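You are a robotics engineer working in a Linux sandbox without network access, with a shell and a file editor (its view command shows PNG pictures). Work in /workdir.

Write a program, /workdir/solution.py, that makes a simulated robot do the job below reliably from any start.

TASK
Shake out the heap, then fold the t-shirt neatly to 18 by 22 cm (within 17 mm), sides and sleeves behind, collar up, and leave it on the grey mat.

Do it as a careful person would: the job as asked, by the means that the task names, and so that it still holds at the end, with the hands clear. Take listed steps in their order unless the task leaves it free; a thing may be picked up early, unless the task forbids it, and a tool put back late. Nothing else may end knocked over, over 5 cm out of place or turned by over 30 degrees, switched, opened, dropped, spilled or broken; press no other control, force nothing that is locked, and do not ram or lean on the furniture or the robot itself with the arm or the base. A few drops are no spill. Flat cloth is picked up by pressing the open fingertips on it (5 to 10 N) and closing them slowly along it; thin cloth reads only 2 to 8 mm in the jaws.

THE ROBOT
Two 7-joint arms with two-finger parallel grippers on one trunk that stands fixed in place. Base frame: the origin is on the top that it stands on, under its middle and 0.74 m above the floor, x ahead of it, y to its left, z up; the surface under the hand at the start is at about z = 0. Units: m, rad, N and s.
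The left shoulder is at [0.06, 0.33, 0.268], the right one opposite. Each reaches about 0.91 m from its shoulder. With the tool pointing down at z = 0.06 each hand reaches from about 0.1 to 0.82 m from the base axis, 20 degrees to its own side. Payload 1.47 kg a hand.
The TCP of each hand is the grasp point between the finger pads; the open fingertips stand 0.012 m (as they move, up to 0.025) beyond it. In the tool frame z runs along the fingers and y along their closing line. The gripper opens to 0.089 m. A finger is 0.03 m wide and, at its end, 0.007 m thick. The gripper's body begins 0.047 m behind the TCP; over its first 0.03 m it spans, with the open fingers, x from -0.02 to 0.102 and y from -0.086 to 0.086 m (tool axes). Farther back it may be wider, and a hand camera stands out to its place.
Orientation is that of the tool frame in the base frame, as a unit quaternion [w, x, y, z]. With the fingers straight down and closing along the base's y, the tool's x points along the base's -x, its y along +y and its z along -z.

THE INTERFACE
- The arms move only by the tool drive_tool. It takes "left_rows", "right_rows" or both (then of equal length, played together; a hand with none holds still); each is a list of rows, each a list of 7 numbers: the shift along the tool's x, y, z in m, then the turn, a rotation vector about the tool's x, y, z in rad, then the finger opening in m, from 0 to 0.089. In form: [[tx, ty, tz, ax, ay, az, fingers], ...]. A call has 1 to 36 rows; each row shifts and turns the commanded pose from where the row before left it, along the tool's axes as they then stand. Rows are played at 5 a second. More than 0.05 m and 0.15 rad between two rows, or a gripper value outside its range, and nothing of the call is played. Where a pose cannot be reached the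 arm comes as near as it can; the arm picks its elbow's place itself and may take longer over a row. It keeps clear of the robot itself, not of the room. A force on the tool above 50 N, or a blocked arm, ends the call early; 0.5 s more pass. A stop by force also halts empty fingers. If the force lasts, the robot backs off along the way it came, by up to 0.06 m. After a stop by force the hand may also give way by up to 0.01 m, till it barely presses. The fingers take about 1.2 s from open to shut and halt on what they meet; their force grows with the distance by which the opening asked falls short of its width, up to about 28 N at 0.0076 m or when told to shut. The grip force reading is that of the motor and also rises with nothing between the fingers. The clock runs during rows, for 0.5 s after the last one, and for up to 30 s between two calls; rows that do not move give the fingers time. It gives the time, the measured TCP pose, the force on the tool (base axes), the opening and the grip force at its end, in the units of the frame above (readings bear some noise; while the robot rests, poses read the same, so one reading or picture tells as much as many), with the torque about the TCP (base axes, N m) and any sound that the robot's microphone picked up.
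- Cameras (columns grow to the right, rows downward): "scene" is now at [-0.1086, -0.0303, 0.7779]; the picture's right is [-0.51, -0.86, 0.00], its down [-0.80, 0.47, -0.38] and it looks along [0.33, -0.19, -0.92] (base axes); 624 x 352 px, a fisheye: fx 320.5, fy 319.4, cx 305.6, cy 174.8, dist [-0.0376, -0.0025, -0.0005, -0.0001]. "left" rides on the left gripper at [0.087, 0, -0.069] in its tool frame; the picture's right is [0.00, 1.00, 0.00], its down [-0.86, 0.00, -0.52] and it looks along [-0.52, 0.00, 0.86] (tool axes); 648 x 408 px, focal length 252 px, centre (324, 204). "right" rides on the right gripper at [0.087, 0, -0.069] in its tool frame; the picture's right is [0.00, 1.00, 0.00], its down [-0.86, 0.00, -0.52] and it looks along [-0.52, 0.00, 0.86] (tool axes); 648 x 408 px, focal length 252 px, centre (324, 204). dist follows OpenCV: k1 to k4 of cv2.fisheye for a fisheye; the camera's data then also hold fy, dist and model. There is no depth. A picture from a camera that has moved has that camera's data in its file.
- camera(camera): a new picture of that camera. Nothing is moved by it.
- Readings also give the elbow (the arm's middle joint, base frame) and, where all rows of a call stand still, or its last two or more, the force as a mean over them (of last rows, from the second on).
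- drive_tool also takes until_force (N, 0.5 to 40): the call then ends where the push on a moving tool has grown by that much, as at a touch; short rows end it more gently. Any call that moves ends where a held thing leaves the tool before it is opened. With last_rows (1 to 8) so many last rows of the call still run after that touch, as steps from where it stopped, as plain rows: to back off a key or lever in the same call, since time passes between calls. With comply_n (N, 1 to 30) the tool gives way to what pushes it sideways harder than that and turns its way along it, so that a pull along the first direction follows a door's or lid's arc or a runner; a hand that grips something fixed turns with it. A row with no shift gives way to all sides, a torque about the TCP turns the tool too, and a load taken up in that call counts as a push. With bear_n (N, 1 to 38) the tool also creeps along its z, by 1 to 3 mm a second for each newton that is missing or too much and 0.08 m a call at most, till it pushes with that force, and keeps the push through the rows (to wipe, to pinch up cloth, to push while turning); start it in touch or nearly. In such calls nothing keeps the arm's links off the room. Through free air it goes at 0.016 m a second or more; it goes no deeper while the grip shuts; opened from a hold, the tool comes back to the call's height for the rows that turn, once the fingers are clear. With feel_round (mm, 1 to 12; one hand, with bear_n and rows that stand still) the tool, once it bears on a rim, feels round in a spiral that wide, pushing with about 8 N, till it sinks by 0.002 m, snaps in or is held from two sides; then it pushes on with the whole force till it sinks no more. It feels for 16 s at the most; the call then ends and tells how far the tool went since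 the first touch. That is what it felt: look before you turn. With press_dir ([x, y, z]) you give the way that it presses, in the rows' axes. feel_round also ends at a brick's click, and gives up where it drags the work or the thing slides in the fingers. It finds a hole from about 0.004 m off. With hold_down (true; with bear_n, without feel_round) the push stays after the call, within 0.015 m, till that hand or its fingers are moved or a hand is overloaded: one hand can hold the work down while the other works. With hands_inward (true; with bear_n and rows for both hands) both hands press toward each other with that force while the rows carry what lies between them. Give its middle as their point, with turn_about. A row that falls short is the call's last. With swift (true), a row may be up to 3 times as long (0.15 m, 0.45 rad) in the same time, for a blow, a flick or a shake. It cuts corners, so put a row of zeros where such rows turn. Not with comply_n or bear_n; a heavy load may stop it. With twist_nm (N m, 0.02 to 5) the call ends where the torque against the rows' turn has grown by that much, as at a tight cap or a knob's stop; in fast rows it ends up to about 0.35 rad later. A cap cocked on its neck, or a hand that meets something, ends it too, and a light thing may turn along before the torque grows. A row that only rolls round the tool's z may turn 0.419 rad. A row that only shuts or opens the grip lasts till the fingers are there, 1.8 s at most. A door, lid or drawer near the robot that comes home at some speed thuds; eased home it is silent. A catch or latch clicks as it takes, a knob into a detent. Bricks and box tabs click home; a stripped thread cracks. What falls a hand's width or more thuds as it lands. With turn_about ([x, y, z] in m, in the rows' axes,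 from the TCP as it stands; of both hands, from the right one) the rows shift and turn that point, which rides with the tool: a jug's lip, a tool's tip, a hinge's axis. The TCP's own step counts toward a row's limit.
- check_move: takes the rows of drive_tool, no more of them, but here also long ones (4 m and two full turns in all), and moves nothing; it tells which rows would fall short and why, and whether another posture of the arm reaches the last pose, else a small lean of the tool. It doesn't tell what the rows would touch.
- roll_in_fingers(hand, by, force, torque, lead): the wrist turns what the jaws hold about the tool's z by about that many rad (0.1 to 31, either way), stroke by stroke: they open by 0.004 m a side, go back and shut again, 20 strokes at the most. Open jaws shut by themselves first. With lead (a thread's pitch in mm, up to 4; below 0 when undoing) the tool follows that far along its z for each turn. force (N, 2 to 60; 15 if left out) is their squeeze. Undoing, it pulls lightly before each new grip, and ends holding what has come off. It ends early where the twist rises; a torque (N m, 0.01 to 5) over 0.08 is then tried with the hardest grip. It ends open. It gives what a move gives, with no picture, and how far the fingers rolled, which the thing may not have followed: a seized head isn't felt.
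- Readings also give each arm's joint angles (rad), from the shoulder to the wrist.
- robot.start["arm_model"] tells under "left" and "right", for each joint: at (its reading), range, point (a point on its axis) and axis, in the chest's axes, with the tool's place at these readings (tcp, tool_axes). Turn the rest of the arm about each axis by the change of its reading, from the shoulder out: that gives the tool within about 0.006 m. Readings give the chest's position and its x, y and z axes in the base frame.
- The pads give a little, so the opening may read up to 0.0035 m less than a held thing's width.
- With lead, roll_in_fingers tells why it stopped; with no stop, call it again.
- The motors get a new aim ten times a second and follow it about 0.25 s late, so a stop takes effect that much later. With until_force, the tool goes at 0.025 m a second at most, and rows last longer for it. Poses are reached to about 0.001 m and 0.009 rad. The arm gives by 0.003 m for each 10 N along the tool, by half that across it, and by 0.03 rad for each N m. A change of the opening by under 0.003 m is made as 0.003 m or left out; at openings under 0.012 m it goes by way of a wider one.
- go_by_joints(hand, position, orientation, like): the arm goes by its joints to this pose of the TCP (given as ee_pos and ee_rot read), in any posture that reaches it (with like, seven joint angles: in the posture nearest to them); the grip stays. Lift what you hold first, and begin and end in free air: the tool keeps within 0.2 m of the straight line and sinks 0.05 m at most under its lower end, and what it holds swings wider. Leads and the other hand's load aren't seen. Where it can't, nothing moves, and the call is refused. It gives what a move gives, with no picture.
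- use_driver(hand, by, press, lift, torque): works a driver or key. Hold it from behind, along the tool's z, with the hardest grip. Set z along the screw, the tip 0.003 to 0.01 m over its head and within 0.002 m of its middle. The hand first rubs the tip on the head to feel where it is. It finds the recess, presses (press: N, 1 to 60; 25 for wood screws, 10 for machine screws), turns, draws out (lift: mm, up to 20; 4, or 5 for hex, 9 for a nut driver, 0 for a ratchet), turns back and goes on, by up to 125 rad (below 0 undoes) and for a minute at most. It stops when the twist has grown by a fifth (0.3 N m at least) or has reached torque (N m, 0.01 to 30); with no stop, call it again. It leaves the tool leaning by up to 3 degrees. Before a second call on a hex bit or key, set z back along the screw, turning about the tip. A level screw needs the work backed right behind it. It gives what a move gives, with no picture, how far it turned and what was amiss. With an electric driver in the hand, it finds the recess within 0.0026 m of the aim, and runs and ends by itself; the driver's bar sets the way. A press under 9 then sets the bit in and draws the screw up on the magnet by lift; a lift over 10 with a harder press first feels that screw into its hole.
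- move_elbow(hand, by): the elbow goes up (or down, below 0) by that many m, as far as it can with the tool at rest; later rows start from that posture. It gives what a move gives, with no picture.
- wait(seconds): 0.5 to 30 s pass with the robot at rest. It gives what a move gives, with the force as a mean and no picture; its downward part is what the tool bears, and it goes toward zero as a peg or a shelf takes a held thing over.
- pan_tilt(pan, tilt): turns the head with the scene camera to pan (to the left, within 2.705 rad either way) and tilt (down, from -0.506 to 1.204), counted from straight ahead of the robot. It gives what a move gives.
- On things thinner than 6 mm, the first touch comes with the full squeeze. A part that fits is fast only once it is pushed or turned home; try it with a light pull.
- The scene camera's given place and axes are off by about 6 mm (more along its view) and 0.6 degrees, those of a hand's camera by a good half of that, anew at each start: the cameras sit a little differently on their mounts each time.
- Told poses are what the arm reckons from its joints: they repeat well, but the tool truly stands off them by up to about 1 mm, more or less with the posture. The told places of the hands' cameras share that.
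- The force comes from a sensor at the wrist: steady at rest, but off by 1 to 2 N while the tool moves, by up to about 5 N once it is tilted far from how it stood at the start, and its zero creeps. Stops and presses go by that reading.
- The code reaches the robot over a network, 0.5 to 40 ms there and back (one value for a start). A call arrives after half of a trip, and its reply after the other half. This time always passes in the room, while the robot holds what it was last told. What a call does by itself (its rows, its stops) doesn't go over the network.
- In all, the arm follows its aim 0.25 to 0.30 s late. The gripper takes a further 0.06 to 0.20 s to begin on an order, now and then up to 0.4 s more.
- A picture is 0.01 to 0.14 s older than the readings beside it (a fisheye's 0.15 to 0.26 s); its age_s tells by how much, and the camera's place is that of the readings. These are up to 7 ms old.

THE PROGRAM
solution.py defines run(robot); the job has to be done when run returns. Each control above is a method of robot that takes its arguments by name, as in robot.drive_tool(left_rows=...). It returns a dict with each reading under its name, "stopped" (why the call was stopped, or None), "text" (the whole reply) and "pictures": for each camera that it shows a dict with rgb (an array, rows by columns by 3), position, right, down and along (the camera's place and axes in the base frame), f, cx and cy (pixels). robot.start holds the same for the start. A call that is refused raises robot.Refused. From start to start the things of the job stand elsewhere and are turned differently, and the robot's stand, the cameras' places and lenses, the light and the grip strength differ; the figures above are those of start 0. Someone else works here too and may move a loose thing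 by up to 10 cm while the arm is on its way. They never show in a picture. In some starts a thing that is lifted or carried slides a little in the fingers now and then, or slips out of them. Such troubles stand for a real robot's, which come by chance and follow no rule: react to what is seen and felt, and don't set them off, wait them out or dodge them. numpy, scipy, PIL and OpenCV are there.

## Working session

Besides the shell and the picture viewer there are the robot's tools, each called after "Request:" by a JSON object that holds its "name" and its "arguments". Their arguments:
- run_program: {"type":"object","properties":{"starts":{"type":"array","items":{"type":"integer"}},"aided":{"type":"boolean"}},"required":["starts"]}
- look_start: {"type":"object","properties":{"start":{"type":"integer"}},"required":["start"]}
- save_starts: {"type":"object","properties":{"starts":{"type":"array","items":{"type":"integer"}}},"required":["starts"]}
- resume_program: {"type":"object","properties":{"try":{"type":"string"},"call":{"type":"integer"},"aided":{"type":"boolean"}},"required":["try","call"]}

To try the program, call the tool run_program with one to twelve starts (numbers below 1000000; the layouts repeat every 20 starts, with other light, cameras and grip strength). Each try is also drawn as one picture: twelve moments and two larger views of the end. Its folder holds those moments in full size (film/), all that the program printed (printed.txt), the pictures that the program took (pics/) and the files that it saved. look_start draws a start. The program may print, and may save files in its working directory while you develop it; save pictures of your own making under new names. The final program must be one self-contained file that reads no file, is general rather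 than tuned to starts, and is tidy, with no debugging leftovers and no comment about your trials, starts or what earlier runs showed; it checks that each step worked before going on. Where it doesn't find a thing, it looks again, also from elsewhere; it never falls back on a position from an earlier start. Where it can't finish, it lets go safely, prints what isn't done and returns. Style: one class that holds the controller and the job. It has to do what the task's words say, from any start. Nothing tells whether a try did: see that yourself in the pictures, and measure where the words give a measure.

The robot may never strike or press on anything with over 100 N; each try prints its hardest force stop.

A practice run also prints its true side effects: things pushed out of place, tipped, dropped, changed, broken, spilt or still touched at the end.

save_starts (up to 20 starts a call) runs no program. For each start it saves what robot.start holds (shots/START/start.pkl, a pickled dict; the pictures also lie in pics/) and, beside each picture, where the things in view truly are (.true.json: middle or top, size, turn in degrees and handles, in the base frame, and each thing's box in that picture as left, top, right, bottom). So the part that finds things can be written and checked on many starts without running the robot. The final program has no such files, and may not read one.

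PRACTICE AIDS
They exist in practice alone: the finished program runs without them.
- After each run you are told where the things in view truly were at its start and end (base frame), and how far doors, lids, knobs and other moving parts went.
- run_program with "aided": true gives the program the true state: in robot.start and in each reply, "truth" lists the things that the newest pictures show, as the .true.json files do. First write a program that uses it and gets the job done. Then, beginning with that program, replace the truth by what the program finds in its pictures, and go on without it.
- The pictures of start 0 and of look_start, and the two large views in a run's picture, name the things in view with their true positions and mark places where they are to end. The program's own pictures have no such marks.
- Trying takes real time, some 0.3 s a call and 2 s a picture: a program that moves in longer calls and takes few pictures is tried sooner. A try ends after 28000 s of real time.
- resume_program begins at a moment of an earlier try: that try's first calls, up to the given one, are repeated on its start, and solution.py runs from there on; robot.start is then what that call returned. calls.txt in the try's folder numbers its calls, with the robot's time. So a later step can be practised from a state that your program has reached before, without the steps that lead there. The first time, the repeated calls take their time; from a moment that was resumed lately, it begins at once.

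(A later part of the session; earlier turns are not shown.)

View /workdir/pics/s.png

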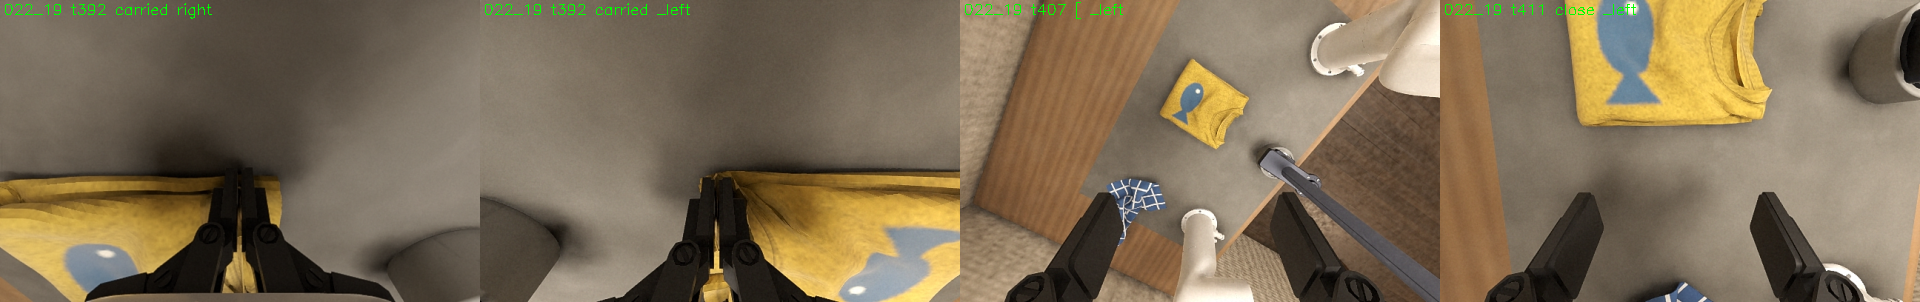

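```bash
cd /workdir && ls && ls dev runs && wc -l src/*.py && cat src/a_geometry.py
```

```text
dev
pics
runs
shots
solution.py
src
start0
dev:
armdata.py
b1.py
build.py
e1.py
e2.py
e3.py
e4.py
e5.py
e6.py
e7.py
e8.py
ed.py
feas.py
fl.py
geo.py
hook.py
kin.py
lg.py
lib0.py
lib1.py
lib2.py
lk.py
looks.py
maps.py
mock.py
off.py
pr.py
seq.py
sheet.py
sim.py
sl.py
sn.py
src_v1
t.py
t2.py
tr.py

runs:
002_start1
003_start7
004_start1
004_start11
004_start7
005_start1
005_start11
005_start12
005_start19
005_start21
005_start27
005_start31
005_start32
005_start39
005_start41
005_start47
005_start7
006_start0
006_start1
006_start11
006_start14
006_start18
006_start2
006_start3
006_start4
006_start5
006_start6
006_start8
006_start9
007_start0
007_start1
007_start11
007_start14
007_start18
007_start2
007_start3
007_start4
007_start5
007_start6
007_start8
007_start9
008_start1
011_start3
011_start4
012_start1
012_start11
012_start12
012_start19
012_start21
012_start27
012_start3
012_start31
012_start39
012_start6
012_start7
012_start8
013_start1
013_start11
013_start12
013_start19
013_start21
013_start27
013_start3
013_start31
013_start39
013_start6
013_start7
013_start8
014_start11
015_start3
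015_start4
016_start0
016_start1
016_start11
016_start12
016_start14
016_start19
016_start2
016_start3
016_start4
016_start5
016_start7
016_start9
017_start5
018_start19
019_start19
020_start19
021_start19
022_start19
023_start19
  167 src/a_geometry.py
  199 src/b_vision.py
  586 src/c_job.py
  212 src/d_fold.py
 1164 total
"""Shake out a heaped t-shirt, fold it to a neat rectangle and leave it on the grey mat.

A pose of a hand is [x, y, z, yaw, lean_x, lean_y]: yaw is the heading of the hand's camera side and
lean the direction and angle by which the fingers point away from straight down.  A frame is
[x, y, heading]; a frame of the shirt has its origin in the middle of the hem and heads to the collar.
"""
import contextlib
import itertools
from types import SimpleNamespace

import cv2
import numpy as np
from scipy import ndimage, optimize
from scipy.spatial.transform import Rotation

# The robot.
HANDS = ("left", "right")
SHOULDER = {"left": np.array([0.06, 0.33]), "right": np.array([0.06, -0.33])}
SHOULDER_HEIGHT, UPPER_ARM, FOREARM = 0.268, 0.298, 0.351
POSTS = np.array([[0.06, 0.33, 0.07], [0.06, -0.33, 0.07], [0.0, 0.0, 0.06], [0.045, 0.0, 0.035]])
REST = {"left": np.array([0.47, 0.35, 0.3, 0, 0, 0]), "right": np.array([0.47, -0.35, 0.3, 0, 0, 0])}
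MIDDLE = np.array([0.38, 0.02])    # where both hands work best
PLAIN_POSTURE = [0.0, 0.0, 0.0, 1.4, 0.0, 1.4, 0.0]
WRIST_RANGE = 2.75
WIDE, SPAN = 0.089, 0.04          # finger openings for looking and for pinching
TOUCH, HOVER = 0.028, 0.12        # tool heights with shut fingertips on the top, and above the cloth
COMFORT = 0.04                    # a clearance beyond which more is no better

# The shirt: the size asked for, and half of its outline from the hem to the collar, open and folded in.
WIDTH, LENGTH, TOLERANCE = 0.18, 0.22, 0.017
HALF_OPEN = np.array([[0, 0], [0.158, 0], [0.158, 0.255], [0.2, 0.245], [0.246, 0.324], [0.137, 0.394],
                      [0.062, 0.421], [0.052, 0.437], [0.04, 0.425], [0, 0.422]])
HALF_FOLDED = np.vstack([[[0, 0], [WIDTH / 2, 0], [WIDTH / 2, 0.41]], HALF_OPEN[6:]])
RIGHT, LEFT, HALF = FOLDS = (1, -1, 0)    # the two side folds, by the sign of their side, and the last fold

# The grid on which the table is seen from above.
CELL, GRID_CORNER = 0.002, np.array([-0.4, -1.0])
GRID = np.stack(np.mgrid[0:700, 0:1000], -1) * CELL + GRID_CORNER


def unit(angle):
    return np.stack([np.cos(angle), np.sin(angle)], -1)


def heading(vector):
    return np.arctan2(vector[..., 1], vector[..., 0])


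def norm(vector):
    return np.sqrt((vector * vector).sum(-1))


def wrap(angle):
    return (angle + np.pi) % (2 * np.pi) - np.pi


def turned(frame, vectors):
    """Vectors (across, along) of one or many frames, in base axes."""
    along = unit(np.asarray(frame)[..., 2, None])
    vectors = np.asarray(vectors, float)
    return vectors[..., :1] * along[..., ::-1] * [1, -1] + vectors[..., 1:] * along


def place(frame, points):
    return np.asarray(frame)[..., None, :2] + turned(frame, points)


def local(frame, points):
    """Points of the base frame as (across, along) of a frame."""
    return (points - frame[:2]) @ unit(np.array([frame[2] - np.pi / 2, frame[2]])).T


def place_poses(frame, poses):
    """Hand poses given in one or many frames, in the base frame."""
    poses = np.asarray(poses, float)
    yaw = poses[:, 3] + np.asarray(frame)[..., 2, None] - np.pi / 2
    return np.concatenate([place(frame, poses[:, :2]), np.stack([poses[:, 2] + 0 * yaw, yaw], -1),
                           turned(frame, poses[:, 4:])], -1)


def inside(box, points):
    """How far points lie inside a box (frame, low corner, high corner); below zero outside."""
    at = local(box.frame, points)
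    return np.minimum(at - box.low, box.high - at).min(-1)


def sample(field, points):
    cells = np.moveaxis((np.asarray(points) - GRID_CORNER) / CELL, -1, 0)
    return ndimage.map_coordinates(field, cells.reshape(2, -1), order=1, mode="nearest").reshape(cells.shape[1:])


def distance_from(mask):
    return np.minimum(cv2.distanceTransform((~mask).astype(np.uint8), cv2.DIST_L2, 5) * CELL, 1.0)


def outline(folds=()):
    """The corners of the shirt's outline after these side folds."""
    right, left = (HALF_FOLDED if side in folds else HALF_OPEN for side in (RIGHT, LEFT))
    return np.vstack([right, left[-2:0:-1] * [-1, 1]])


def pattern(folds=()):
    """Evenly spaced points of that outline without the sleeves, each with its outward normal."""
    corners, rows = outline(folds), []
    for a, b in zip(corners, np.roll(corners, -1, 0)):
        count = round(norm(b - a) / 0.005)
        rows += [[*(a + (b - a) * (i + 0.5) / count), *unit(heading(b - a) - np.pi / 2)] for i in range(count)]
    rows = np.array(rows)
    return rows[(abs(rows[:, 0]) < 0.1) | (abs(rows[:, 1] - 0.303) > 0.076)]


YOKE = pattern()[pattern()[:, 1] > 0.3]
HEM = pattern()[pattern()[:, 1] < 0.17]
PACKAGE = np.array([[-WIDTH / 2, 0], [WIDTH / 2, 0], [WIDTH / 2, LENGTH], [-WIDTH / 2, LENGTH]])


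# ---------------------------------------------------------------- the arms

def arm_shape(radius, height, lean):
    """For a tool at that distance from its shoulder: how far the wrist is from the shoulder and
    how far the elbow stands out toward the tool."""
    out = radius - 0.25 * np.sin(lean) - 0.076 * np.cos(lean)
    up = height + 0.25 * np.cos(lean) - 0.076 * np.sin(lean) - SHOULDER_HEIGHT
    stretch = np.hypot(out, up) + 1e-9
    cosine = (UPPER_ARM ** 2 + stretch ** 2 - FOREARM ** 2) / (2 * UPPER_ARM * stretch)
    return stretch, UPPER_ARM * np.cos(np.arctan2(up, out) + np.arccos(np.clip(cosine, -1, 1)))


def lean_limits():
    """By radius, height and room behind the shoulder in cm: the least outward lean that keeps the arm from
    stretching out, and the most that keeps its elbow within that room."""
    radius, height, lean = np.mgrid[0:1:0.01, 0:0.7:0.01, -0.55:0.85:0.01]
    stretch, elbow = arm_shape(radius, height, lean)
    least = np.where((stretch > 0.615) & (radius > 0.3), lean, -0.55).max(-1)
    most = [np.where((elbow < -room) | (stretch < 0.145), lean, 0.85).min(-1) for room in np.arange(0, 0.145, 0.01)]
    return np.stack([least] * len(most), -1), np.stack(most, -1)


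LEAST_LEAN, MOST_LEAN = lean_limits()
BEARINGS = np.linspace(-np.pi, np.pi, 61)
DISC_RADII = np.array([0.042, 0.042, 0.04, 0.055, 0.055, 0.055, 0.055, 0.06])


def elbow_margin(room, elbow, out):
    """How far an elbow, with its housing and its drift to either side, stays from the walls."""
    housing, aside = elbow - 0.035 * out, 0.08 * out[..., ::-1] * [1, -1]
    return np.minimum(inside(room, housing + aside), inside(room, housing - aside)) - 0.09


def wrist_angle(hand, pose):
    return pose[..., 3] - heading(pose[..., :2] - SHOULDER[hand])


def wrist_excess(hand, pose):
    """By how much a pose asks the wrist to turn farther than it can."""
    twist = wrist_angle(hand, pose)
    return twist - np.clip(twist, -WRIST_RANGE, WRIST_RANGE)


def unwound(hand, path, flip):
    """A path with the tool turned by flip about its own axis and its yaw counted from the arm's direction."""
    path = path.copy()
    path[..., 3] += flip
    twist = wrist_angle(hand, path)
    middle = (twist.min(-1, keepdims=True) + twist.max(-1, keepdims=True)) / 2
    path[..., 3] += wrap(middle) - middle
    return path
```

```bash
cd /workdir && cat src/b_vision.py
```

```text
# ---------------------------------------------------------------- pictures

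def project(picture, points):
    offset = np.asarray(points, np.float32) - np.float32(picture["position"])
    x, y, z = (offset @ np.float32(picture[axis]) for axis in ("right", "down", "along"))
    if picture.get("model") == "fisheye":
        radius = np.hypot(x, y) + 1e-9
        angle = np.arctan2(radius, z)
        scale = angle * np.polyval([*picture["dist"][::-1], 1], angle ** 2) / radius
        scale = np.where(angle < 1.2, scale, 1e4)
    else:
        scale = 1 / np.maximum(z, 1e-4)
    return np.stack([picture["cx"] + picture["f"] * x * scale,
                     picture["cy"] + picture.get("fy", picture["f"]) * y * scale], -1).astype(np.float32)


def clear_of_fingers(picture, opening):
    """The pixels of a hand's picture that its own fingers don't cover."""
    camera = dict(picture, position=[0.087, 0, -0.069], right=[0, 1, 0], down=[-0.854, 0, -0.52],
                  along=[-0.52, 0, 0.854])
    clear = np.ones(picture["rgb"].shape[:2], np.uint8)
    tip = 0.029 - 0.13 * opening
    for side in (1, -1):
        corners = [[x, side * (opening / 2 + y), z] for x in (-0.018, 0.018)
                   for y, z in ((-0.006, tip), (0.012, tip), (-0.006, -0.05), (0.028, -0.035))]
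        cv2.fillConvexPoly(clear, cv2.convexHull(project(camera, corners).astype(np.int32)), 0)
    return clear


def from_above(picture, opening=None, height=0.005):
    """A picture laid onto the table's grid as yellowness, redness and lightness, and what it covers."""
    red, green, blue = np.moveaxis(np.log(cv2.GaussianBlur(np.float32(picture["rgb"]), (0, 0), 0.7) + 6), -1, 0)
    clear = np.ones(red.shape, np.uint8) if opening is None else clear_of_fingers(picture, opening)
    yellow = 2 * green - red - blue
    others = yellow[(yellow < 0.3) & (clear > 0)]
    yellow -= np.median(others) if others.size else 0
    pixels = project(picture, np.dstack([GRID, np.full(GRID.shape[:2], height)]))
    layers = (cv2.remap(np.float32(layer), pixels, None, cv2.INTER_LINEAR) for layer in (yellow, red - blue, green, clear))
    yellow, red, light, seen = layers
    return SimpleNamespace(yellow=yellow, red=red, light=light, seen=seen > 0.99)


def merged(view, earlier):
    """A view with its gaps filled from an earlier one."""
    if earlier is None:
        return view
    layers = {name: np.where(view.seen, layer, getattr(earlier, name)) for name, layer in vars(view).items()}
    return SimpleNamespace(**layers)


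def opened(mask, size):
    return cv2.morphologyEx(mask.astype(np.uint8), cv2.MORPH_OPEN, np.ones((size, size), np.uint8)) > 0


def largest_patch(mask):
    """The contour of a mask's largest patch, or None if it is small."""
    contours = cv2.findContours(mask.astype(np.uint8), cv2.RETR_EXTERNAL, cv2.CHAIN_APPROX_NONE)[0]
    contour = max(contours, key=cv2.contourArea, default=None)
    return None if contour is None or cv2.contourArea(contour) * CELL ** 2 < 0.002 else contour


def filled(contour):
    return cv2.drawContours(np.zeros(GRID.shape[:2], np.uint8), [contour], 0, 1, -1) > 0


def find_shirt(view):
    """The largest yellow patch of a view together with its blue print, or None."""
    contour = largest_patch(opened((view.yellow > 0.28) & view.seen, 2))
    if contour is None:
        return None
    yellow = filled(contour)
    printed = opened(filled(cv2.convexHull(contour)) & view.seen & (view.red < np.median(view.red[yellow]) - 1.12), 3)
    contour = largest_patch(yellow | (distance_from(printed) < 0.005) & filled(cv2.convexHull(contour)))
    mask, edge = filled(contour), contour[:, 0, ::-1] * CELL + GRID_CORNER
    outside = distance_from(mask) - distance_from(~mask)
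    return SimpleNamespace(mask=mask, edge=edge, cells=GRID[mask], area=mask.sum() * CELL ** 2,
                           middle=(edge.min(0) + edge.max(0)) / 2, print=GRID[printed],
                           outside=cv2.GaussianBlur(outside, (0, 0), 0.7),
                           whole=sample(distance_from(~view.seen), edge).min() > 0.005)


def misfit(shirt, frame, part):
    """How far, on average, a part of the shirt's pattern is from the outline seen."""
    errors = [abs(sample(shirt.outside, place(frame, part[:, :2] + step * part[:, 2:])) - step)
              for step in (-0.005, 0.005)]
    return np.minimum((errors[0] + errors[1]) / 2, 0.015).mean(-1)


def refine_pattern(shirt, start, part):
    """The frame near a given one at which a part of the pattern lies best on the outline seen, and its misfit."""
    pivot = part[None, :, :2].mean(1)

    def changed(change):
        frame = start + change * [1, 1, 5]
        frame[:2] += (turned(start, pivot) - turned(frame, pivot))[0]
        return frame

    found = optimize.minimize(lambda change: misfit(shirt, changed(change), part), np.zeros(3), method="Nelder-Mead",
                              options=dict(initial_simplex=0.005 * np.eye(4, 3), xatol=3e-4, fatol=1e-5))
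    return changed(found.x), found.fun


def fit_pattern(shirt, part, angles=np.arange(0, 2 * np.pi, 0.1)):
    """The frame, at about one of these headings, at which a part of the pattern fits best, and its misfit."""
    frames = np.array([[*point, angle] for point in shirt.edge[::3] for angle in angles])
    frames[:, :2] -= turned(frames, part[None, len(part) // 2, :2])[:, 0]
    rough = misfit(shirt, frames, part[::1 + len(part) // 40])
    return min((refine_pattern(shirt, start, part) for start in frames[np.argsort(rough)[:8]]), key=lambda fit: fit[1])


def edge_from(shirt, frame, start, direction):
    """Where the outline is met on the way from a point of the shirt; all in the shirt's frame."""
    points = np.asarray(start) + np.arange(0, 0.35, 0.001)[:, None] * direction
    return points[np.argmax(sample(shirt.outside, place(frame, points)) > 0)]


def side_edge(shirt, frame, side):
    return np.median([edge_from(shirt, frame, (0, along), [side, 0])[0] for along in np.arange(0.04, 0.39, 0.03)])


def hem_edge(shirt, frame):
    return np.median([edge_from(shirt, frame, (across, 0.1), [0, -1])[1] for across in np.arange(-0.06, 0.07, 0.02)])


def top_edge(shirt, frame, across):
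    return edge_from(shirt, frame, (across, 0.33), [0, 1])[1]


def spread(shirt, frame, side):
    """For one side of an open shirt: how far the collar stands out from the shoulder and the sleeve from the middle."""
    collar = max(top_edge(shirt, frame, side * across) for across in np.arange(0.02, 0.065, 0.005))
    return collar - top_edge(shirt, frame, side * 0.085), (side * local(frame, shirt.edge)[:, 0]).max()


def find_tips(shirt):
    """The corners that stick out of the outline: where to pinch each, its direction and how blunt it is."""
    hull = cv2.convexHull(np.float32(shirt.edge))[:, 0]
    tips = []
    for point in hull:
        near = shirt.cells[norm(shirt.cells - point) < 0.04]
        direction = heading(point - near.mean(0))
        tips.append(SimpleNamespace(point=point - 0.012 * unit(direction), direction=direction,
                                    blunt=len(near) * CELL ** 2 / (np.pi * 0.04 ** 2)))
    kept = []
    for tip in sorted(tips, key=lambda tip: tip.blunt):
        if all(norm(tip.point - other.point) > 0.04 for other in kept):
            kept.append(tip)
    return kept


def against_mat(view):
    """Redness and lightness of a view compared with those of the mat, on which the robot stands."""
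    ahead = view.seen & (view.yellow < 0.2) & (GRID[..., 0] > 0.09) & (norm(GRID) < 0.24)
    if ahead.sum() < 300:
        return None
    return view.red - np.median(view.red[ahead]), view.light - np.median(view.light[ahead])


def map_table(views):
    """Boxes of the mat, of the table and of the room that the arms may use. Later views count more."""
    red, light, yellow = np.zeros((3, *GRID.shape[:2]), np.float32)
    for view in views:
        colours = against_mat(view)
        if colours:
            red[view.seen], light[view.seen] = (layer[view.seen] for layer in colours)
            yellow[view.seen] = view.yellow[view.seen]
    wood = opened((red > 0.23) & (light > np.maximum(0.4 - 2.4 * red, -1.0)), 2)
    wood[[0, -1]] = wood[:, [0, -1]] = False
    grey = opened((abs(red) < 0.14) & (abs(light) < 0.4), 3)
    rim = GRID[wood & (distance_from(~wood) < 1.5 * CELL) & (yellow < 0.1)]
    angles = np.radians(np.arange(0, 90, 0.5))
    bins = np.arange(-1.5, 1.5, 0.008)
    frame = np.array([0.18, 0, max(angles, key=lambda angle: sum(
        (np.histogram(rim @ unit(angle + turn), bins)[0] ** 2).sum() for turn in (0, np.pi / 2)))])

    pieces = ndimage.label(wood)[0]
    mat = ndimage.label(grey)[0]
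    mat = mat == np.argmax(np.bincount(mat[norm(GRID - frame[:2]) < 0.2])[1:]) + 1
    wood &= np.isin(pieces, pieces[distance_from(mat) < 0.015])

    steps = np.arange(0, 1.1, CELL)
    ends = np.zeros((3, 2, 2))
    for axis, (side, sign) in itertools.product((0, 1), enumerate((-1, 1))):
        rays = np.stack(np.meshgrid(sign * steps, np.arange(-0.55, 0.55, 0.005)), -1)
        rays = place(frame, rays[..., ::-1] if axis else rays)
        on_wood, on_mat, dark = (sample(np.float32(layer), rays) > 0.5
                                 for layer in (wood & (yellow < 0.2), mat, light < -0.35))
        index = np.arange(len(rays))
        first, last = on_wood.argmax(1), len(steps) - 1 - on_wood[:, ::-1].argmax(1)
        beside_mat = (first > 8) & on_mat[index, first - 8]
        outermost = on_wood.any(1)
        outermost &= abs(last - np.quantile(last[outermost], 0.8)) < 15
        floor = np.mean([dark[i, last[i] + 30:last[i] + 120].sum() / 90 for i in index[outermost]]) > 0.2
        table = np.median(steps[last[outermost]]) + CELL
        rim = np.median(steps[first[beside_mat]]) if beside_mat.any() else table
        ends[:, side, axis] = sign * np.array([rim, table, table + 0.5 * floor])
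    return [SimpleNamespace(frame=frame, low=low, high=high) for low, high in ends]
```

```bash
cd /workdir && cat src/c_job.py
```

```text
# ---------------------------------------------------------------- paths, in the shirt's frame

def arc(start, end, yaw, drop, lean, rise, count):
    """Poses that carry a pinched point over a fold and bring it down again, the fingers leaning toward the fold."""
    angles = np.linspace(0, np.pi, count)
    part = (1 - np.cos(angles)) / 2
    back = np.subtract(start, end)
    path = np.zeros((count, 6))
    path[:, 4:] = lean * part[:, None] * back / norm(back)
    path[:, :2] = start - part[:, None] * back - TOUCH * path[:, 4:]
    path[:, 2] = TOUCH * np.cos(lean * part) + rise * norm(back) / 2 * np.sin(angles) + drop * part
    path[:, 3] = yaw
    return path


def side_paths(side, line, points, count):
    """The paths of points on one side of the shirt in a fold along across = line."""
    return [arc((across, along), (2 * line - across + side * V['short'], along), np.pi / 2, V['side_drop'], V['side_lean'], V['rise'], count)
            for across, along in points]


def half_paths(points, hem, count):
    """The paths of the two shoulders when they are folded down toward the hem."""
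    return [arc((across, along), (across, 2 * (hem + LENGTH) - along + V['top_short']), 0, V['top_drop'], V['top_lean'], V['top_rise'], count)
            for across, along in points]


def usual_paths(fold):
    if fold == HALF:
        return half_paths([(0.066, 0.41), (-0.066, 0.41)], 0, 5)
    return side_paths(fold, fold * WIDTH / 2, [(fold * 0.23, 0.31), (fold * 0.15, 0.03)], 4)


def lay_profile(depth):
    """Distance from the end and height of hands that shake out and lay down cloth that hangs so deep."""
    return np.array([[0.45 * depth, min(depth + 0.13, 0.57)], [depth + 0.035, depth + TOUCH + 0.03],
                     [depth - 0.04, depth + TOUCH - 0.025], [0.6 * depth - 0.01, 0.6 * depth + TOUCH],
                     [0.3 * depth + 0.015, 0.3 * depth + TOUCH + 0.015], [0.04, TOUCH + 0.035], [0, TOUCH + 0.004]])


def framed(frames, point, turn):
    """The frames that stand at a point of these frames, turned by an angle."""
    return np.concatenate([place(frames, [point])[..., 0, :], frames[..., 2:] + turn], -1)


def overall(*margins):
    """One figure for several clearances: the least counts most."""
    margins = np.minimum(np.stack(np.broadcast_arrays(*margins)), COMFORT)
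    return margins.min(0) + 0.1 * (margins.mean(0) - margins.min(0))


def insisting(margin):
    """What a clearance adds to a plan's worth: little while there is room, and a steep loss where there is none."""
    return 0.3 * np.minimum(margin - COMFORT, 0) + 5 * np.minimum(margin - 0.005, 0)


SHOULDERS = np.array([[-0.14, 0.39], [0.14, 0.39]])    # where the left and the right hand hold the shirt


class Setback(Exception):
    """A step didn't go as planned; the hands let go and the shirt is looked at anew."""


class Refusal(Setback):
    """The robot refused a call, and nothing moved."""


class ShirtFolder:
    def __init__(self, robot):
        self.robot = robot
        self.reading = robot.start
        self.pose = {hand: REST[hand].copy() for hand in HANDS}
        self.opening = {hand: WIDE for hand in HANDS}
        self.random = np.random.default_rng(0)
        self.mat = self.table = self.room = None
        self.elbow_room = {hand: np.full(len(BEARINGS), 0.14) for hand in HANDS}
        self.clutter = np.zeros(GRID.shape[:2], bool)
        self.from_clutter = distance_from(self.clutter)
        self.shirt = self.expected = self.frame = self.last_held = None
        self.hangs, self.folds = [], []

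    # ------------------------------------------------------------ controls

    def call(self, control, **arguments):
        try:
            reply = getattr(self.robot, control)(**arguments)
        except self.robot.Refused as refusal:
            raise Refusal(f"{control} was refused: {refusal}")
        self.reading = {**self.reading, **reply}
        if reply.get("stopped"):
            self.halted(reply["stopped"])
        return reply

    def halted(self, reason):
        """Takes note of where the hands stand after a move that ended early, and gives the step up."""
        for hand in HANDS:
            self.pose[hand][:3] = self.position(hand)
            self.pose[hand][3] += wrap(heading(self.rotation(hand).apply([1, 0, 0])) - self.pose[hand][3])
        raise Setback(reason)

    def position(self, hand):
        return np.array(self.reading[hand + "_ee_pos"])

    def rotation(self, hand):
        return Rotation.from_quat(np.roll(self.reading[hand + "_ee_rot"], -1))

    def lean(self, hand, pose):
        """The lean of a pose with what the arm needs added to it in free air."""
        offset = pose[..., :2] - SHOULDER[hand]
        radius, out = norm(offset), unit(heading(offset))
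        at = np.stack([radius, pose[..., 2], np.interp(heading(offset), BEARINGS, self.elbow_room[hand])]) / 0.01
        least, most = (ndimage.map_coordinates(table, at.reshape(3, -1), order=1, mode="nearest").reshape(radius.shape)
                       for table in (LEAST_LEAN, MOST_LEAN))
        asked = (pose[..., 4:] * out).sum(-1)
        added = (np.clip(asked, least, np.maximum(least, most)) - asked) * np.clip((pose[..., 2] - 0.035) / 0.025, 0, 1)
        return pose[..., 4:] + added[..., None] * out

    def orientation(self, hand, pose):
        lean, yaw = self.lean(hand, pose), pose[3] - wrist_excess(hand, pose)
        return Rotation.from_rotvec([lean[1], -lean[0], 0]) * Rotation.from_euler("xz", [np.pi, yaw])

    def view(self, camera, height=0.005):
        picture = self.call("camera", camera=camera)["pictures"][camera]
        return from_above(picture, self.opening.get(camera), height)

    def go(self, hand, pose, posture):
        self.call("go_by_joints", hand=hand, position=pose[:3].tolist(), like=[*map(float, posture)],
                  orientation=np.roll(self.orientation(hand, pose).as_quat(), 1).tolist())
        self.pose[hand] = pose.copy()

    def straighten(self, hand):
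        """Brings an arm to rest in its plain posture."""
        self.go(hand, REST[hand], PLAIN_POSTURE)

    def align_elbow(self, hand):
        """Takes an elbow that has drifted sideways back in line with its hand, if that is in free air."""
        pose = self.pose[hand]
        bearing = heading(pose[:2] - SHOULDER[hand])
        aside = (self.reading[hand + "_elbow"][:2] - SHOULDER[hand]) @ unit(bearing + np.pi / 2)
        if abs(aside) > 0.05 and pose[2] > 0.1:
            posture = np.multiply(self.reading[hand + "_joint angles"], [0, 1, 0, 1, 0, 1, 1])
            posture[0] = -bearing if hand == "left" else bearing
            with contextlib.suppress(Refusal):
                self.go(hand, pose, posture)

    def play(self, paths, **options):
        """Plays one row for each pose of the hands' paths, pausing for the elbows when an arm swings far."""
        paths = {hand: np.array(path) for hand, path in paths.items()}
        swung = np.max([np.cumsum(abs(np.diff(heading(np.vstack([self.pose[hand], path])[:, :2] - SHOULDER[hand]))))
                        for hand, path in paths.items()], 0)
        pieces = 1 if options else np.ceil(max(swung[-1] / 0.9, 0.1))
        piece = np.ceil(swung / (swung[-1] + 1e-6) * pieces).clip(1) + np.arange(len(swung)) // 36
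        for number in np.unique(piece):
            rows = {}
            for hand, path in paths.items():
                position, rotation = self.position(hand), self.rotation(hand)
                rows[hand + "_rows"] = []
                for pose in path[piece == number]:
                    goal = self.orientation(hand, pose)
                    row = [*rotation.inv().apply(pose[:3] - position), *(rotation.inv() * goal).as_rotvec()]
                    rows[hand + "_rows"].append([*map(float, row), self.opening[hand]])
                    position, rotation, self.pose[hand] = pose[:3], goal, pose.copy()
            self.call("drive_tool", **rows, **options)
            for hand in paths:
                if norm(self.position(hand) - self.pose[hand][:3]) > 0.025:
                    self.halted("an arm fell short of its aim")
            for hand in paths:
                self.align_elbow(hand)

    def move(self, paths, step=0.045):
        """Moves the hands together through the poses of their paths, in rows that aren't too long."""
        dense = {hand: [] for hand in paths}
        last = {hand: (self.position(hand), self.rotation(hand)) for hand in paths}
        starts = {hand: np.r_[self.position(hand), self.pose[hand][3:]] for hand in paths}
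        for goals in zip(*paths.values()):
            for count in range(1, 120):
                legs = {hand: np.linspace(starts[hand], goal, count + 1)[1:] for hand, goal in zip(paths, goals)}
                turns = {hand: Rotation.concatenate([last[hand][1]] + [self.orientation(hand, pose) for pose in leg])
                         for hand, leg in legs.items()}
                if all(norm(leg[0, :3] - last[hand][0]) <= step
                       and (turns[hand][:-1].inv() * turns[hand][1:]).magnitude().max() < 0.135
                       for hand, leg in legs.items()):
                    break
            else:
                raise Setback("a wrist can't follow the way")
            for hand, leg in legs.items():
                dense[hand] += list(leg)
                starts[hand], last[hand] = leg[-1], (leg[-1, :3], turns[hand][-1])
        self.play(dense)

    def swing(self, hand, start, goal, count=10):
        """A path through free air that keeps its distance from the arm's own base."""
        offsets = np.array([start[:2], goal[:2]]) - SHOULDER[hand]
        radii, bearings = np.linspace(*norm(offsets), count), np.linspace(*heading(offsets), count)
        path = np.linspace(start, goal, count)
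        path[:, :2] = SHOULDER[hand] + radii[:, None] * unit(bearings)
        return path

    def travel(self, goals):
        """Takes empty hands to these poses, and the other one to rest, by the clearest of a few ways."""
        goals = {**REST, **goals}
        mixed = [{**self.pose, hand: pose} for hand in HANDS for pose in (goals[hand], REST[hand])]
        ways = [[goals]] + [[halfway, goals] for halfway in mixed] + [[REST, goals]]
        ways += [[REST, {**REST, hand: goals[hand]}, goals] for hand in HANDS]
        ways += [[{**self.pose, hand: REST[hand]}, REST, goals] for hand in HANDS]
        enough = min(self.clearance(self.pose), self.clearance(goals), 0.02) - 0.002

        def paths(way):
            stops = [self.pose] + way
            return {hand: np.vstack([self.swing(hand, a[hand], b[hand])[1:] for a, b in zip(stops, stops[1:])])
                    for hand in HANDS}

        chosen = max(map(paths, ways), key=lambda plan: min(self.clearance(plan).min(), enough))
        self.note('travel', self.clearance(chosen).min(), enough)
        chosen = {hand: path for hand, path in chosen.items() if abs(path - self.pose[hand]).max() > 1e-3}
        if chosen:
            self.move({hand: path[2::3] for hand, path in chosen.items()})

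    # ------------------------------------------------------------ what is clear

    def arm(self, hand, pose):
        """Discs that cover an arm seen from above (gripper, camera, wrist, forearm), and how far
        it stays from its limits, the walls and the robot's posts."""
        offset, lean, yaw = pose[..., :2] - SHOULDER[hand], self.lean(hand, pose), pose[..., 3] - wrist_excess(hand, pose)
        radius, out = norm(offset), unit(heading(offset))
        body, wrist, jaw = pose[..., :2] - 0.08 * lean, pose[..., :2] - 0.26 * lean, 0.03 * unit(yaw + np.pi / 2)
        forearm = [wrist + (SHOULDER[hand] - wrist) * part for part in (0, 0.17, 0.35, 0.55, 0.75)]
        discs = np.stack([body + jaw, body - jaw, body + 0.07 * unit(yaw)] + forearm, -2)
        stretch, elbow = arm_shape(radius, pose[..., 2], (lean * out).sum(-1))
        elbow = SHOULDER[hand] + elbow[..., None] * out
        posts = norm(discs[..., :4, None, :] - POSTS[:, :2]) - DISC_RADII[:4, None] - POSTS[:, 2]
        posts[..., 2:] += 0.2 * np.maximum(pose[..., 2] - 0.05, 0)[..., None, None]
        margins = [2 * (0.64 - stretch), stretch - 0.135, posts.min((-1, -2)), norm(elbow - [-0.07, 0]) - 0.14,
                   pose[..., 0] - 0.05, norm(discs[..., 4:, :]).min(-1) - 0.09,
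                   (inside(self.room, discs) - DISC_RADII).min(-1) - 0.01, elbow_margin(self.room, elbow, out)]
        return discs, np.min(margins, 0)

    def clearance(self, plan):
        """For each step of a plan (hand: poses), how far the arms stay from limits, walls and each other."""
        (left, left_margin), (right, right_margin) = (self.arm(hand, plan.get(hand, REST[hand])) for hand in HANDS)
        gaps = norm(left[..., :, None, :] - right[..., None, :, :]) - DISC_RADII[:, None] - DISC_RADII
        return np.minimum(gaps.min((-1, -2)), np.minimum(left_margin, right_margin))

    def ground(self, points):
        """How far cloth at these points lies from the table's edges, the robot and other things."""
        posts = (norm(points[..., None, :] - POSTS[:, :2]) - POSTS[:, 2]).min(-1)
        return np.minimum(np.minimum(inside(self.table, points), posts), sample(self.from_clutter, points) - 0.04)

    def grips(self, paths, orders=None):
        """Every way of giving these paths to the hands, each with its clearance."""
        on_table = np.min([inside(self.table, path[..., 0, :2]) - 0.015 for path in paths], 0)
        for hands in orders or itertools.permutations(HANDS, len(paths)):
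            for turns in itertools.product((0, np.pi), repeat=len(paths)):
                plan = {hand: unwound(hand, path, turn) for hand, path, turn in zip(hands, paths, turns)}
                twist = sum(abs(wrist_angle(hand, path[..., 0, :])) for hand, path in plan.items())
                excess = np.max([abs(wrist_excess(hand, path)).max(-1) for hand, path in plan.items()], 0)
                margin = np.minimum(self.clearance(plan).min(-1), on_table)
                yield plan, np.minimum(margin, COMFORT - 0.06 * excess) - 0.0003 * twist - 0.005 * excess

    def best_grip(self, paths, orders=None):
        return max(self.grips(paths, orders), key=lambda grip: grip[1])

    def grip_margin(self, paths, orders=None):
        return np.max([margin for _, margin in self.grips(paths, orders)], 0)

    def search(self, footprint, headings, score):
        """The frame that scores best among those, in a range of headings, at which a footprint lies on the table."""
        frames = self.random.uniform([0.08, -0.5, headings[0]], [0.75, 0.6, headings[1]], (40000, 3))
        points = place(frames, footprint)
        rough = np.minimum(self.ground(points), points[..., 0] - 0.03).min(-1)
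        frames = frames[rough >= min(-0.03, np.sort(rough)[-600])][:2000]
        for keep, spread in ((40, 0.025), (20, 0.015), (10, 0.008), (5, 0.004)):
            best = frames[np.argsort(-score(frames))[:keep]]
< truncated lines 275-336 >
...e and norm(shirt.middle - point) < 0.12:
                    break
                point = shirt.middle
            if shirt:
                self.shirt, self.expected = shirt, shirt.middle
                self.note('look', shirt.middle, shirt.area, len(shirt.print), shirt.whole)
                return shirt
        raise Setback("the shirt is nowhere to be seen")

    def shift_seen(self, hand, point):
        """By how much the cloth round a point lies otherwise under the hand than it did from high above."""
        view = self.view(hand)
        near = (norm(GRID - point) < 0.06) & view.seen
        cells, cloth = GRID[near][::3], view.yellow[near][::3] > 0.28
        shifts = np.mgrid[-8:9, -8:9].reshape(2, -1).T * CELL
        wrong = ((sample(self.shirt.outside, cells - shifts[:, None]) < 0) != cloth).mean(1)
        best = np.argmin(wrong + 1.5 * norm(shifts))
        self.note('hover', hand, shifts[best], wrong[best], wrong[len(shifts) // 2])
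        if wrong[best] > 0.25:
            raise Setback("the shirt no longer lies where it was seen")
        return shifts[best]

    # ------------------------------------------------------------ handling cloth

    def pinch(self, poses):
        """Presses the open fingertips on the cloth at these poses and closes them slowly.

        Returns for each hand how far it had to go from its pose to meet the cloth as planned."""
        self.opening.update({hand: V['span'] for hand in poses})
        self.travel({hand: np.r_[pose[:2], HOVER, pose[3:]] for hand, pose in poses.items()})
        shifts = {hand: self.shift_seen(hand, pose[:2]) for hand, pose in poses.items()}
        self.move({hand: [np.r_[pose[:2] + shifts[hand], height, pose[3:]] for height in (0.07, TOUCH + 0.006)]
                   for hand, pose in poses.items()})
        rows = [[0.0] * 6 + [V['span'] * part] for part in V['parts']]
        self.opening.update({hand: 0.0 for hand in poses})
        self.call("drive_tool", **{hand + "_rows": rows for hand in poses}, bear_n=6)
        self.check_held(poses)
        return shifts

    def check_held(self, hands):
        self.note('held', [(hand[0], self.reading[hand + "_opening"], self.position(hand), self.reading[hand + "_ft_force"]) for hand in hands])
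        for hand in hands:
            if self.reading[hand + "_opening"] < 0.0006:
                raise Setback(f"the {hand} hand holds no cloth")

    def release(self, hands, onward=(0, 0)):
        """Opens the hands and lifts them, stroking the pinched edge flat on their way."""
        self.opening.update({hand: V['let'] for hand in hands})
        self.move({hand: [self.pose[hand]] * 2 for hand in hands})
        step = V['stroke'] * np.r_[onward, 0.25 * norm(np.array(onward)), 0, 0, 0]
        ends = {hand: self.pose[hand] + step for hand in hands}
        self.move({hand: [end, np.r_[end[:2], max(HOVER, end[2] + 0.03), end[3:]]] for hand, end in ends.items()})

    def shake(self, hands, stroke):
        jerk = np.r_[stroke, 0, 0, 0]
        self.play({hand: [self.pose[hand] + part * jerk for part in (1, 1, 0, 0) * 2] for hand in hands}, swift=True)
        self.check_held(hands)

    def stretch(self, limit):
        """Draws the hands apart until the cloth between them is taut, and returns their distance."""
        while True:
            line = (self.pose["left"] - self.pose["right"])[:2]
            forces = np.subtract(self.reading["right_ft_force"], self.reading["left_ft_force"])
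            pull = forces[:2] @ line / norm(line) / 2
            self.note('stretch', norm(line), pull)
            if pull > 2 or norm(line) > limit:
                return norm(line)
            step = np.r_[line / norm(line) * (0.012 if pull < 0.7 else 0.005), 0, 0, 0, 0]
            self.move({"left": [self.pose["left"] + step], "right": [self.pose["right"] - step]})

    def let_go(self):
        """Lowers whatever the hands hold onto the table, opens them and brings them to rest."""
        shut = [hand for hand in HANDS if self.opening[hand] == 0]
        holding = [hand for hand in shut if self.reading[hand + "_opening"] > 0.0006]
        steps = [lambda: self.lower(holding), lambda: self.release(HANDS), lambda: self.travel({})]
        for step in steps + [lambda hand=hand: self.straighten(hand) for hand in HANDS]:
            try:
                step()
            except Setback as setback:
                print("While letting go:", setback)

    def lower(self, hands):
        if hands and max(self.pose[hand][2] for hand in hands) > HOVER:
            middle = np.mean([self.pose[hand][:2] for hand in hands], 0)
            shifts = np.mgrid[-15:16, -15:16].reshape(2, -1).T * 0.02
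            plan = {hand: np.array([np.r_[self.pose[hand][:2] + shift, 0.08, self.pose[hand][3:]] for shift in shifts])
                    for hand in HANDS if self.opening[hand] == 0}
            ground = np.min([self.ground(plan[hand][:, :2]) for hand in hands] + [self.ground(middle + shifts)], 0)
            best = np.argmax(np.minimum(ground, 0.2) + 2 * insisting(self.clearance(plan)) - 0.05 * norm(shifts))
            self.move({hand: [np.r_[poses[best, :2], self.pose[hand][2:]], poses[best]] for hand, poses in plan.items()})
            self.expected = middle + shifts[best]

    # ------------------------------------------------------------ shaking out and laying down

    def carrying(self, hold, frames, width, start):
        """The hands' paths from the start, by the place for shaking, to a held edge laid down at these frames.

        The cloth trails along the frame's heading; hold.side tells on which side of it the left hand is."""
        profile = lay_profile(hold.depth)
        centres = place(frames, profile[:, :1] * [0, 1])
        heights = np.broadcast_to(profile[:, 1], centres.shape[:-1])
        first = np.mean([pose[:2] for pose in start.values()], 0)
        lift = max(0.2, next(iter(start.values()))[2])
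        part = np.linspace(0, 1, 5)[:-1]
        centres = np.concatenate([first + part[:, None] * (centres[..., :1, :] - first), centres], -2)
        heights = np.concatenate([lift + np.sqrt(part) * (heights[..., :1] - lift), heights], -1)
        part = np.r_[part, np.ones(len(profile))]

        def poses(places, yaws):
            return np.concatenate([places, np.stack([heights, yaws, 0 * yaws, 0 * yaws], -1)], -1)

        if len(start) == 1:
            (hand, pose), = start.items()
            return {hand: poses(centres, heading(centres - SHOULDER[hand]) + wrist_angle(hand, pose) * (1 - part))}
        line = (start["left"] - start["right"])[:2]
        before, after = (wrap(angle - np.pi / 2) for angle in (heading(line), frames[..., 2] - hold.side * np.pi / 2))
        turn = (after - before)[..., None] * part
        half = np.where(part < 1, norm(line), width)[:, None] / 2 * unit(heading(line) + turn)
        return {hand: poses(centres + sign * half, start[hand][3] + turn) for hand, sign in zip(HANDS, (1, -1))}

    def plan_lay(self, hold, width, start):
        """The best frame for laying down what is held, with its worth; None where the arms have no room."""
        def clearance(frames):
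            plan = self.carrying(hold, frames, width, start)
            excess = np.max([abs(wrist_excess(hand, path)).max(-1) for hand, path in plan.items()], 0)
            return np.minimum(self.clearance(plan).min(-1), COMFORT * (1 - excess / hold.twist))

        frame, worth = self.search(hold.footprint, hold.headings, lambda frames: hold.worth(frames) + insisting(clearance(frames)))
        self.note('plan', hold.name, frame, worth, clearance(frame), hold.worth(frame))
        if clearance(frame) > -0.005:
            return SimpleNamespace(hold=hold, start=start, frame=frame, worth=worth)

    def shake_out(self, lay):
        """Pinches the cloth, lifts it, shakes it out and lays it down as planned."""
        hold, start, frame = lay.hold, lay.start, lay.frame
        self.note(hold.name, start, frame, lay.worth)
        self.hangs.append(hold.name)
        self.pinch(start)
        width = norm((start["left"] - start["right"])[:2]) if len(start) == 2 else 0
        self.move({hand: path[:5] for hand, path in self.carrying(hold, frame, width, start).items()})
        if hold.name != "shoulders" or V['sh_up']:
            self.shake(start, [0, 0, -0.12])
        if len(start) == 2:
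            width = self.stretch(hold.width) - 0.012
            start = {hand: self.pose[hand] for hand in HANDS}
            if hold.width - width > 0.06:
                frame = (self.plan_lay(hold, width, start) or lay).frame
            self.move({hand: path[1:5] for hand, path in self.carrying(hold, frame, width, start).items()})
            if V['sh_side'] if hold.name == "shoulders" else V['en_side']:
                self.shake(start, [*(0.08 * unit(frame[2])), 0])
            self.call("wait", seconds=V['settle'])
            self.snap('hang')
        self.move({hand: path[5:] for hand, path in self.carrying(hold, frame, width, start).items()})
        self.check_held(start)
        self.expected = place(frame, [[0, 0.45 * hold.depth]])[0]
        self.last_held = frame[:2]
        self.release(start)

    def best_lay(self, lays):
        return max(filter(None, lays), key=lambda lay: lay.worth, default=None)

    def by_tip(self, shirt, left):
        """A plan to shake the cloth out by one corner and to lay it down as a strip.

        Where left tells which points are for the left hand, the strip's ends come to lie on their hands' sides."""
        options = []
        for tip in find_tips(shirt):
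            path = np.array([[*tip.point, height, tip.direction, 0, 0] for height in (TOUCH, HOVER)])
            plan, margin = self.best_grip([path])
            outward = tip.point - shirt.cells.mean(0)
            worth = norm(outward) - 0.2 * tip.blunt + min(margin, 0.02) + self.random.normal(0, 0.005)
            if self.in_a_row("tip"):
                worth += 0.5 * norm(tip.point - self.last_held)
            headings = (-np.pi, np.pi) if left is None else np.array([0.55, 2.6]) - np.pi * left(tip.point)
            if margin > -0.005:
                options.append((worth, {hand: path[0] for hand, path in plan.items()}, headings))
        footprint = np.array([[0, 0], [0, 0.5], [-0.12, 0.3], [0.12, 0.3], [-0.08, 0.45], [0.08, 0.45]])

        def worth(frames):
            ends = [place_poses(frames, [[0, along, TOUCH, np.pi / 2, 0, 0]]) for along in (0, 0.48)]
            return overall(self.ground(place(frames, footprint)).min(-1), self.grip_margin(ends),
                           COMFORT - 0.05 * norm(place(frames, [[0, 0.25]])[..., 0, :] - MIDDLE))

        for _, start, headings in sorted(options, key=lambda option: -option[0]):
            hold = SimpleNamespace(name="tip", depth=0.46, headings=headings, twist=3, footprint=footprint, worth=worth)
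            lay = self.plan_lay(hold, 0, start)
            if lay:
                return lay

    def ends_hold(self, sleeve_sides):
        """The hold by a sleeve and the opposite hem corner; the sleeve comes to lie on one of these sides."""
        footprint = np.array([[-0.25, 0], [0.25, 0], [-0.12, 0.28], [0.12, 0.28]])
        shoulders = [[[*point, TOUCH, 0, 0, 0]] for point in SHOULDERS]

        def worth(frames):
            yokes = [framed(frames, (-0.135 * side, -0.125), -0.68 * side) for side in sleeve_sides]
            onward = [self.grip_margin([place_poses(yoke, path) for path in shoulders], [HANDS]) for yoke in yokes]
            ground = self.ground(place(frames, footprint))
            return overall(ground[..., :2].min(-1), 0.5 * ground[..., 2:].min(-1) + 0.01, np.mean(onward, 0),
                           COMFORT - 0.05 * norm(place(frames, [[0, 0.13]])[..., 0, :] - MIDDLE))

        return SimpleNamespace(name="ends", depth=0.3, width=0.52, side=LEFT, headings=(-1.6, 1.6), twist=3,
                               footprint=footprint, worth=worth)

    def by_ends(self, shirt, frame, left):
        """A plan to shake the cloth out by its two farthest corners, which lays its shoulders open.

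        Where the shirt's frame is known, the plan lays it face down."""
        pairs = []
        for a, b in itertools.permutations(find_tips(shirt), 2):
            line = a.point - b.point
            sleeve_sides = FOLDS[:2] if frame is None else [-np.sign(line @ unit(frame[2]))]
            if norm(line) > 0.37 and (frame is None or abs(line @ unit(frame[2])) > 0.2 and left(a.point) > left(b.point)):
                merit = norm(line) - 0.03 * (a.blunt + b.blunt) + self.random.normal(0, 0.003)
                pairs.append((merit, a.point, b.point, sleeve_sides))
        lays, needed = [], -np.inf
        for merit, a, b, sleeve_sides in sorted(pairs, key=lambda pair: -pair[0]):
            if merit < needed or len(lays) > 4:
                break
            paths = [np.array([[*point, height, heading(a - b), 0, 0] for height in (TOUCH, HOVER)]) for point in (a, b)]
            plan, margin = self.best_grip(paths, [HANDS])
            if margin > -0.005:
                hold = self.ends_hold(sleeve_sides)
                lays.append(self.plan_lay(hold, hold.width, {hand: path[0] for hand, path in plan.items()}))
            if any(lays):
                needed = max(needed, merit - (0 if frame is None else 0.02))
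        return self.best_lay(lays)

    def by_shoulders(self, shirt, frame):
        """A plan to shake the shirt out by its shoulders and to lay it, same face up, where it can be folded."""
        points = [(across, along + np.clip(top_edge(shirt, frame, across) - along - 0.003, -0.012, 0.006) + 0.003 - V['s_in'])
                  for across, along in SHOULDERS]
        paths = [place_poses(frame, [[*point, height, 0, 0, 0] for height in (TOUCH, HOVER)]) for point in points]
        depth = SHOULDERS[0, 1] - V['lost']
        footprint = outline()[[1, 2, 4, 6, -6, -4, -2, -1]] * [1, -1] + [0, depth]
        sleeves = np.array([[across, along] for across in (-0.21, 0.21) for along in np.arange(0, depth, 0.05)])

        def worth(frames):
            passing = (norm(place(frames, sleeves)[..., None, :] - POSTS[:2, :2]) - POSTS[:2, 2]).min((-1, -2))
            return self.prospect(framed(frames, (0, depth), np.pi), []) + np.minimum(passing, 0)

        hold = SimpleNamespace(name="shoulders", depth=depth, width=V['sh_width'], side=RIGHT, headings=(1.55, 4.75), twist=0.5,
                               footprint=footprint, worth=worth)
        lays = []
        for plan, margin in sorted(self.grips(paths, [HANDS]), key=lambda grip: -grip[1]):
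            if margin > -0.005 and not any(lay and lay.worth > -0.005 for lay in lays):
                lays.append(self.plan_lay(hold, hold.width, {hand: path[0] for hand, path in plan.items()}))
        lay = self.best_lay(lays)
        if lay and max(self.fold_margin(framed(lay.frame, (0, depth), np.pi), side) for side in (RIGHT, LEFT)) > 0:
            return lay
```

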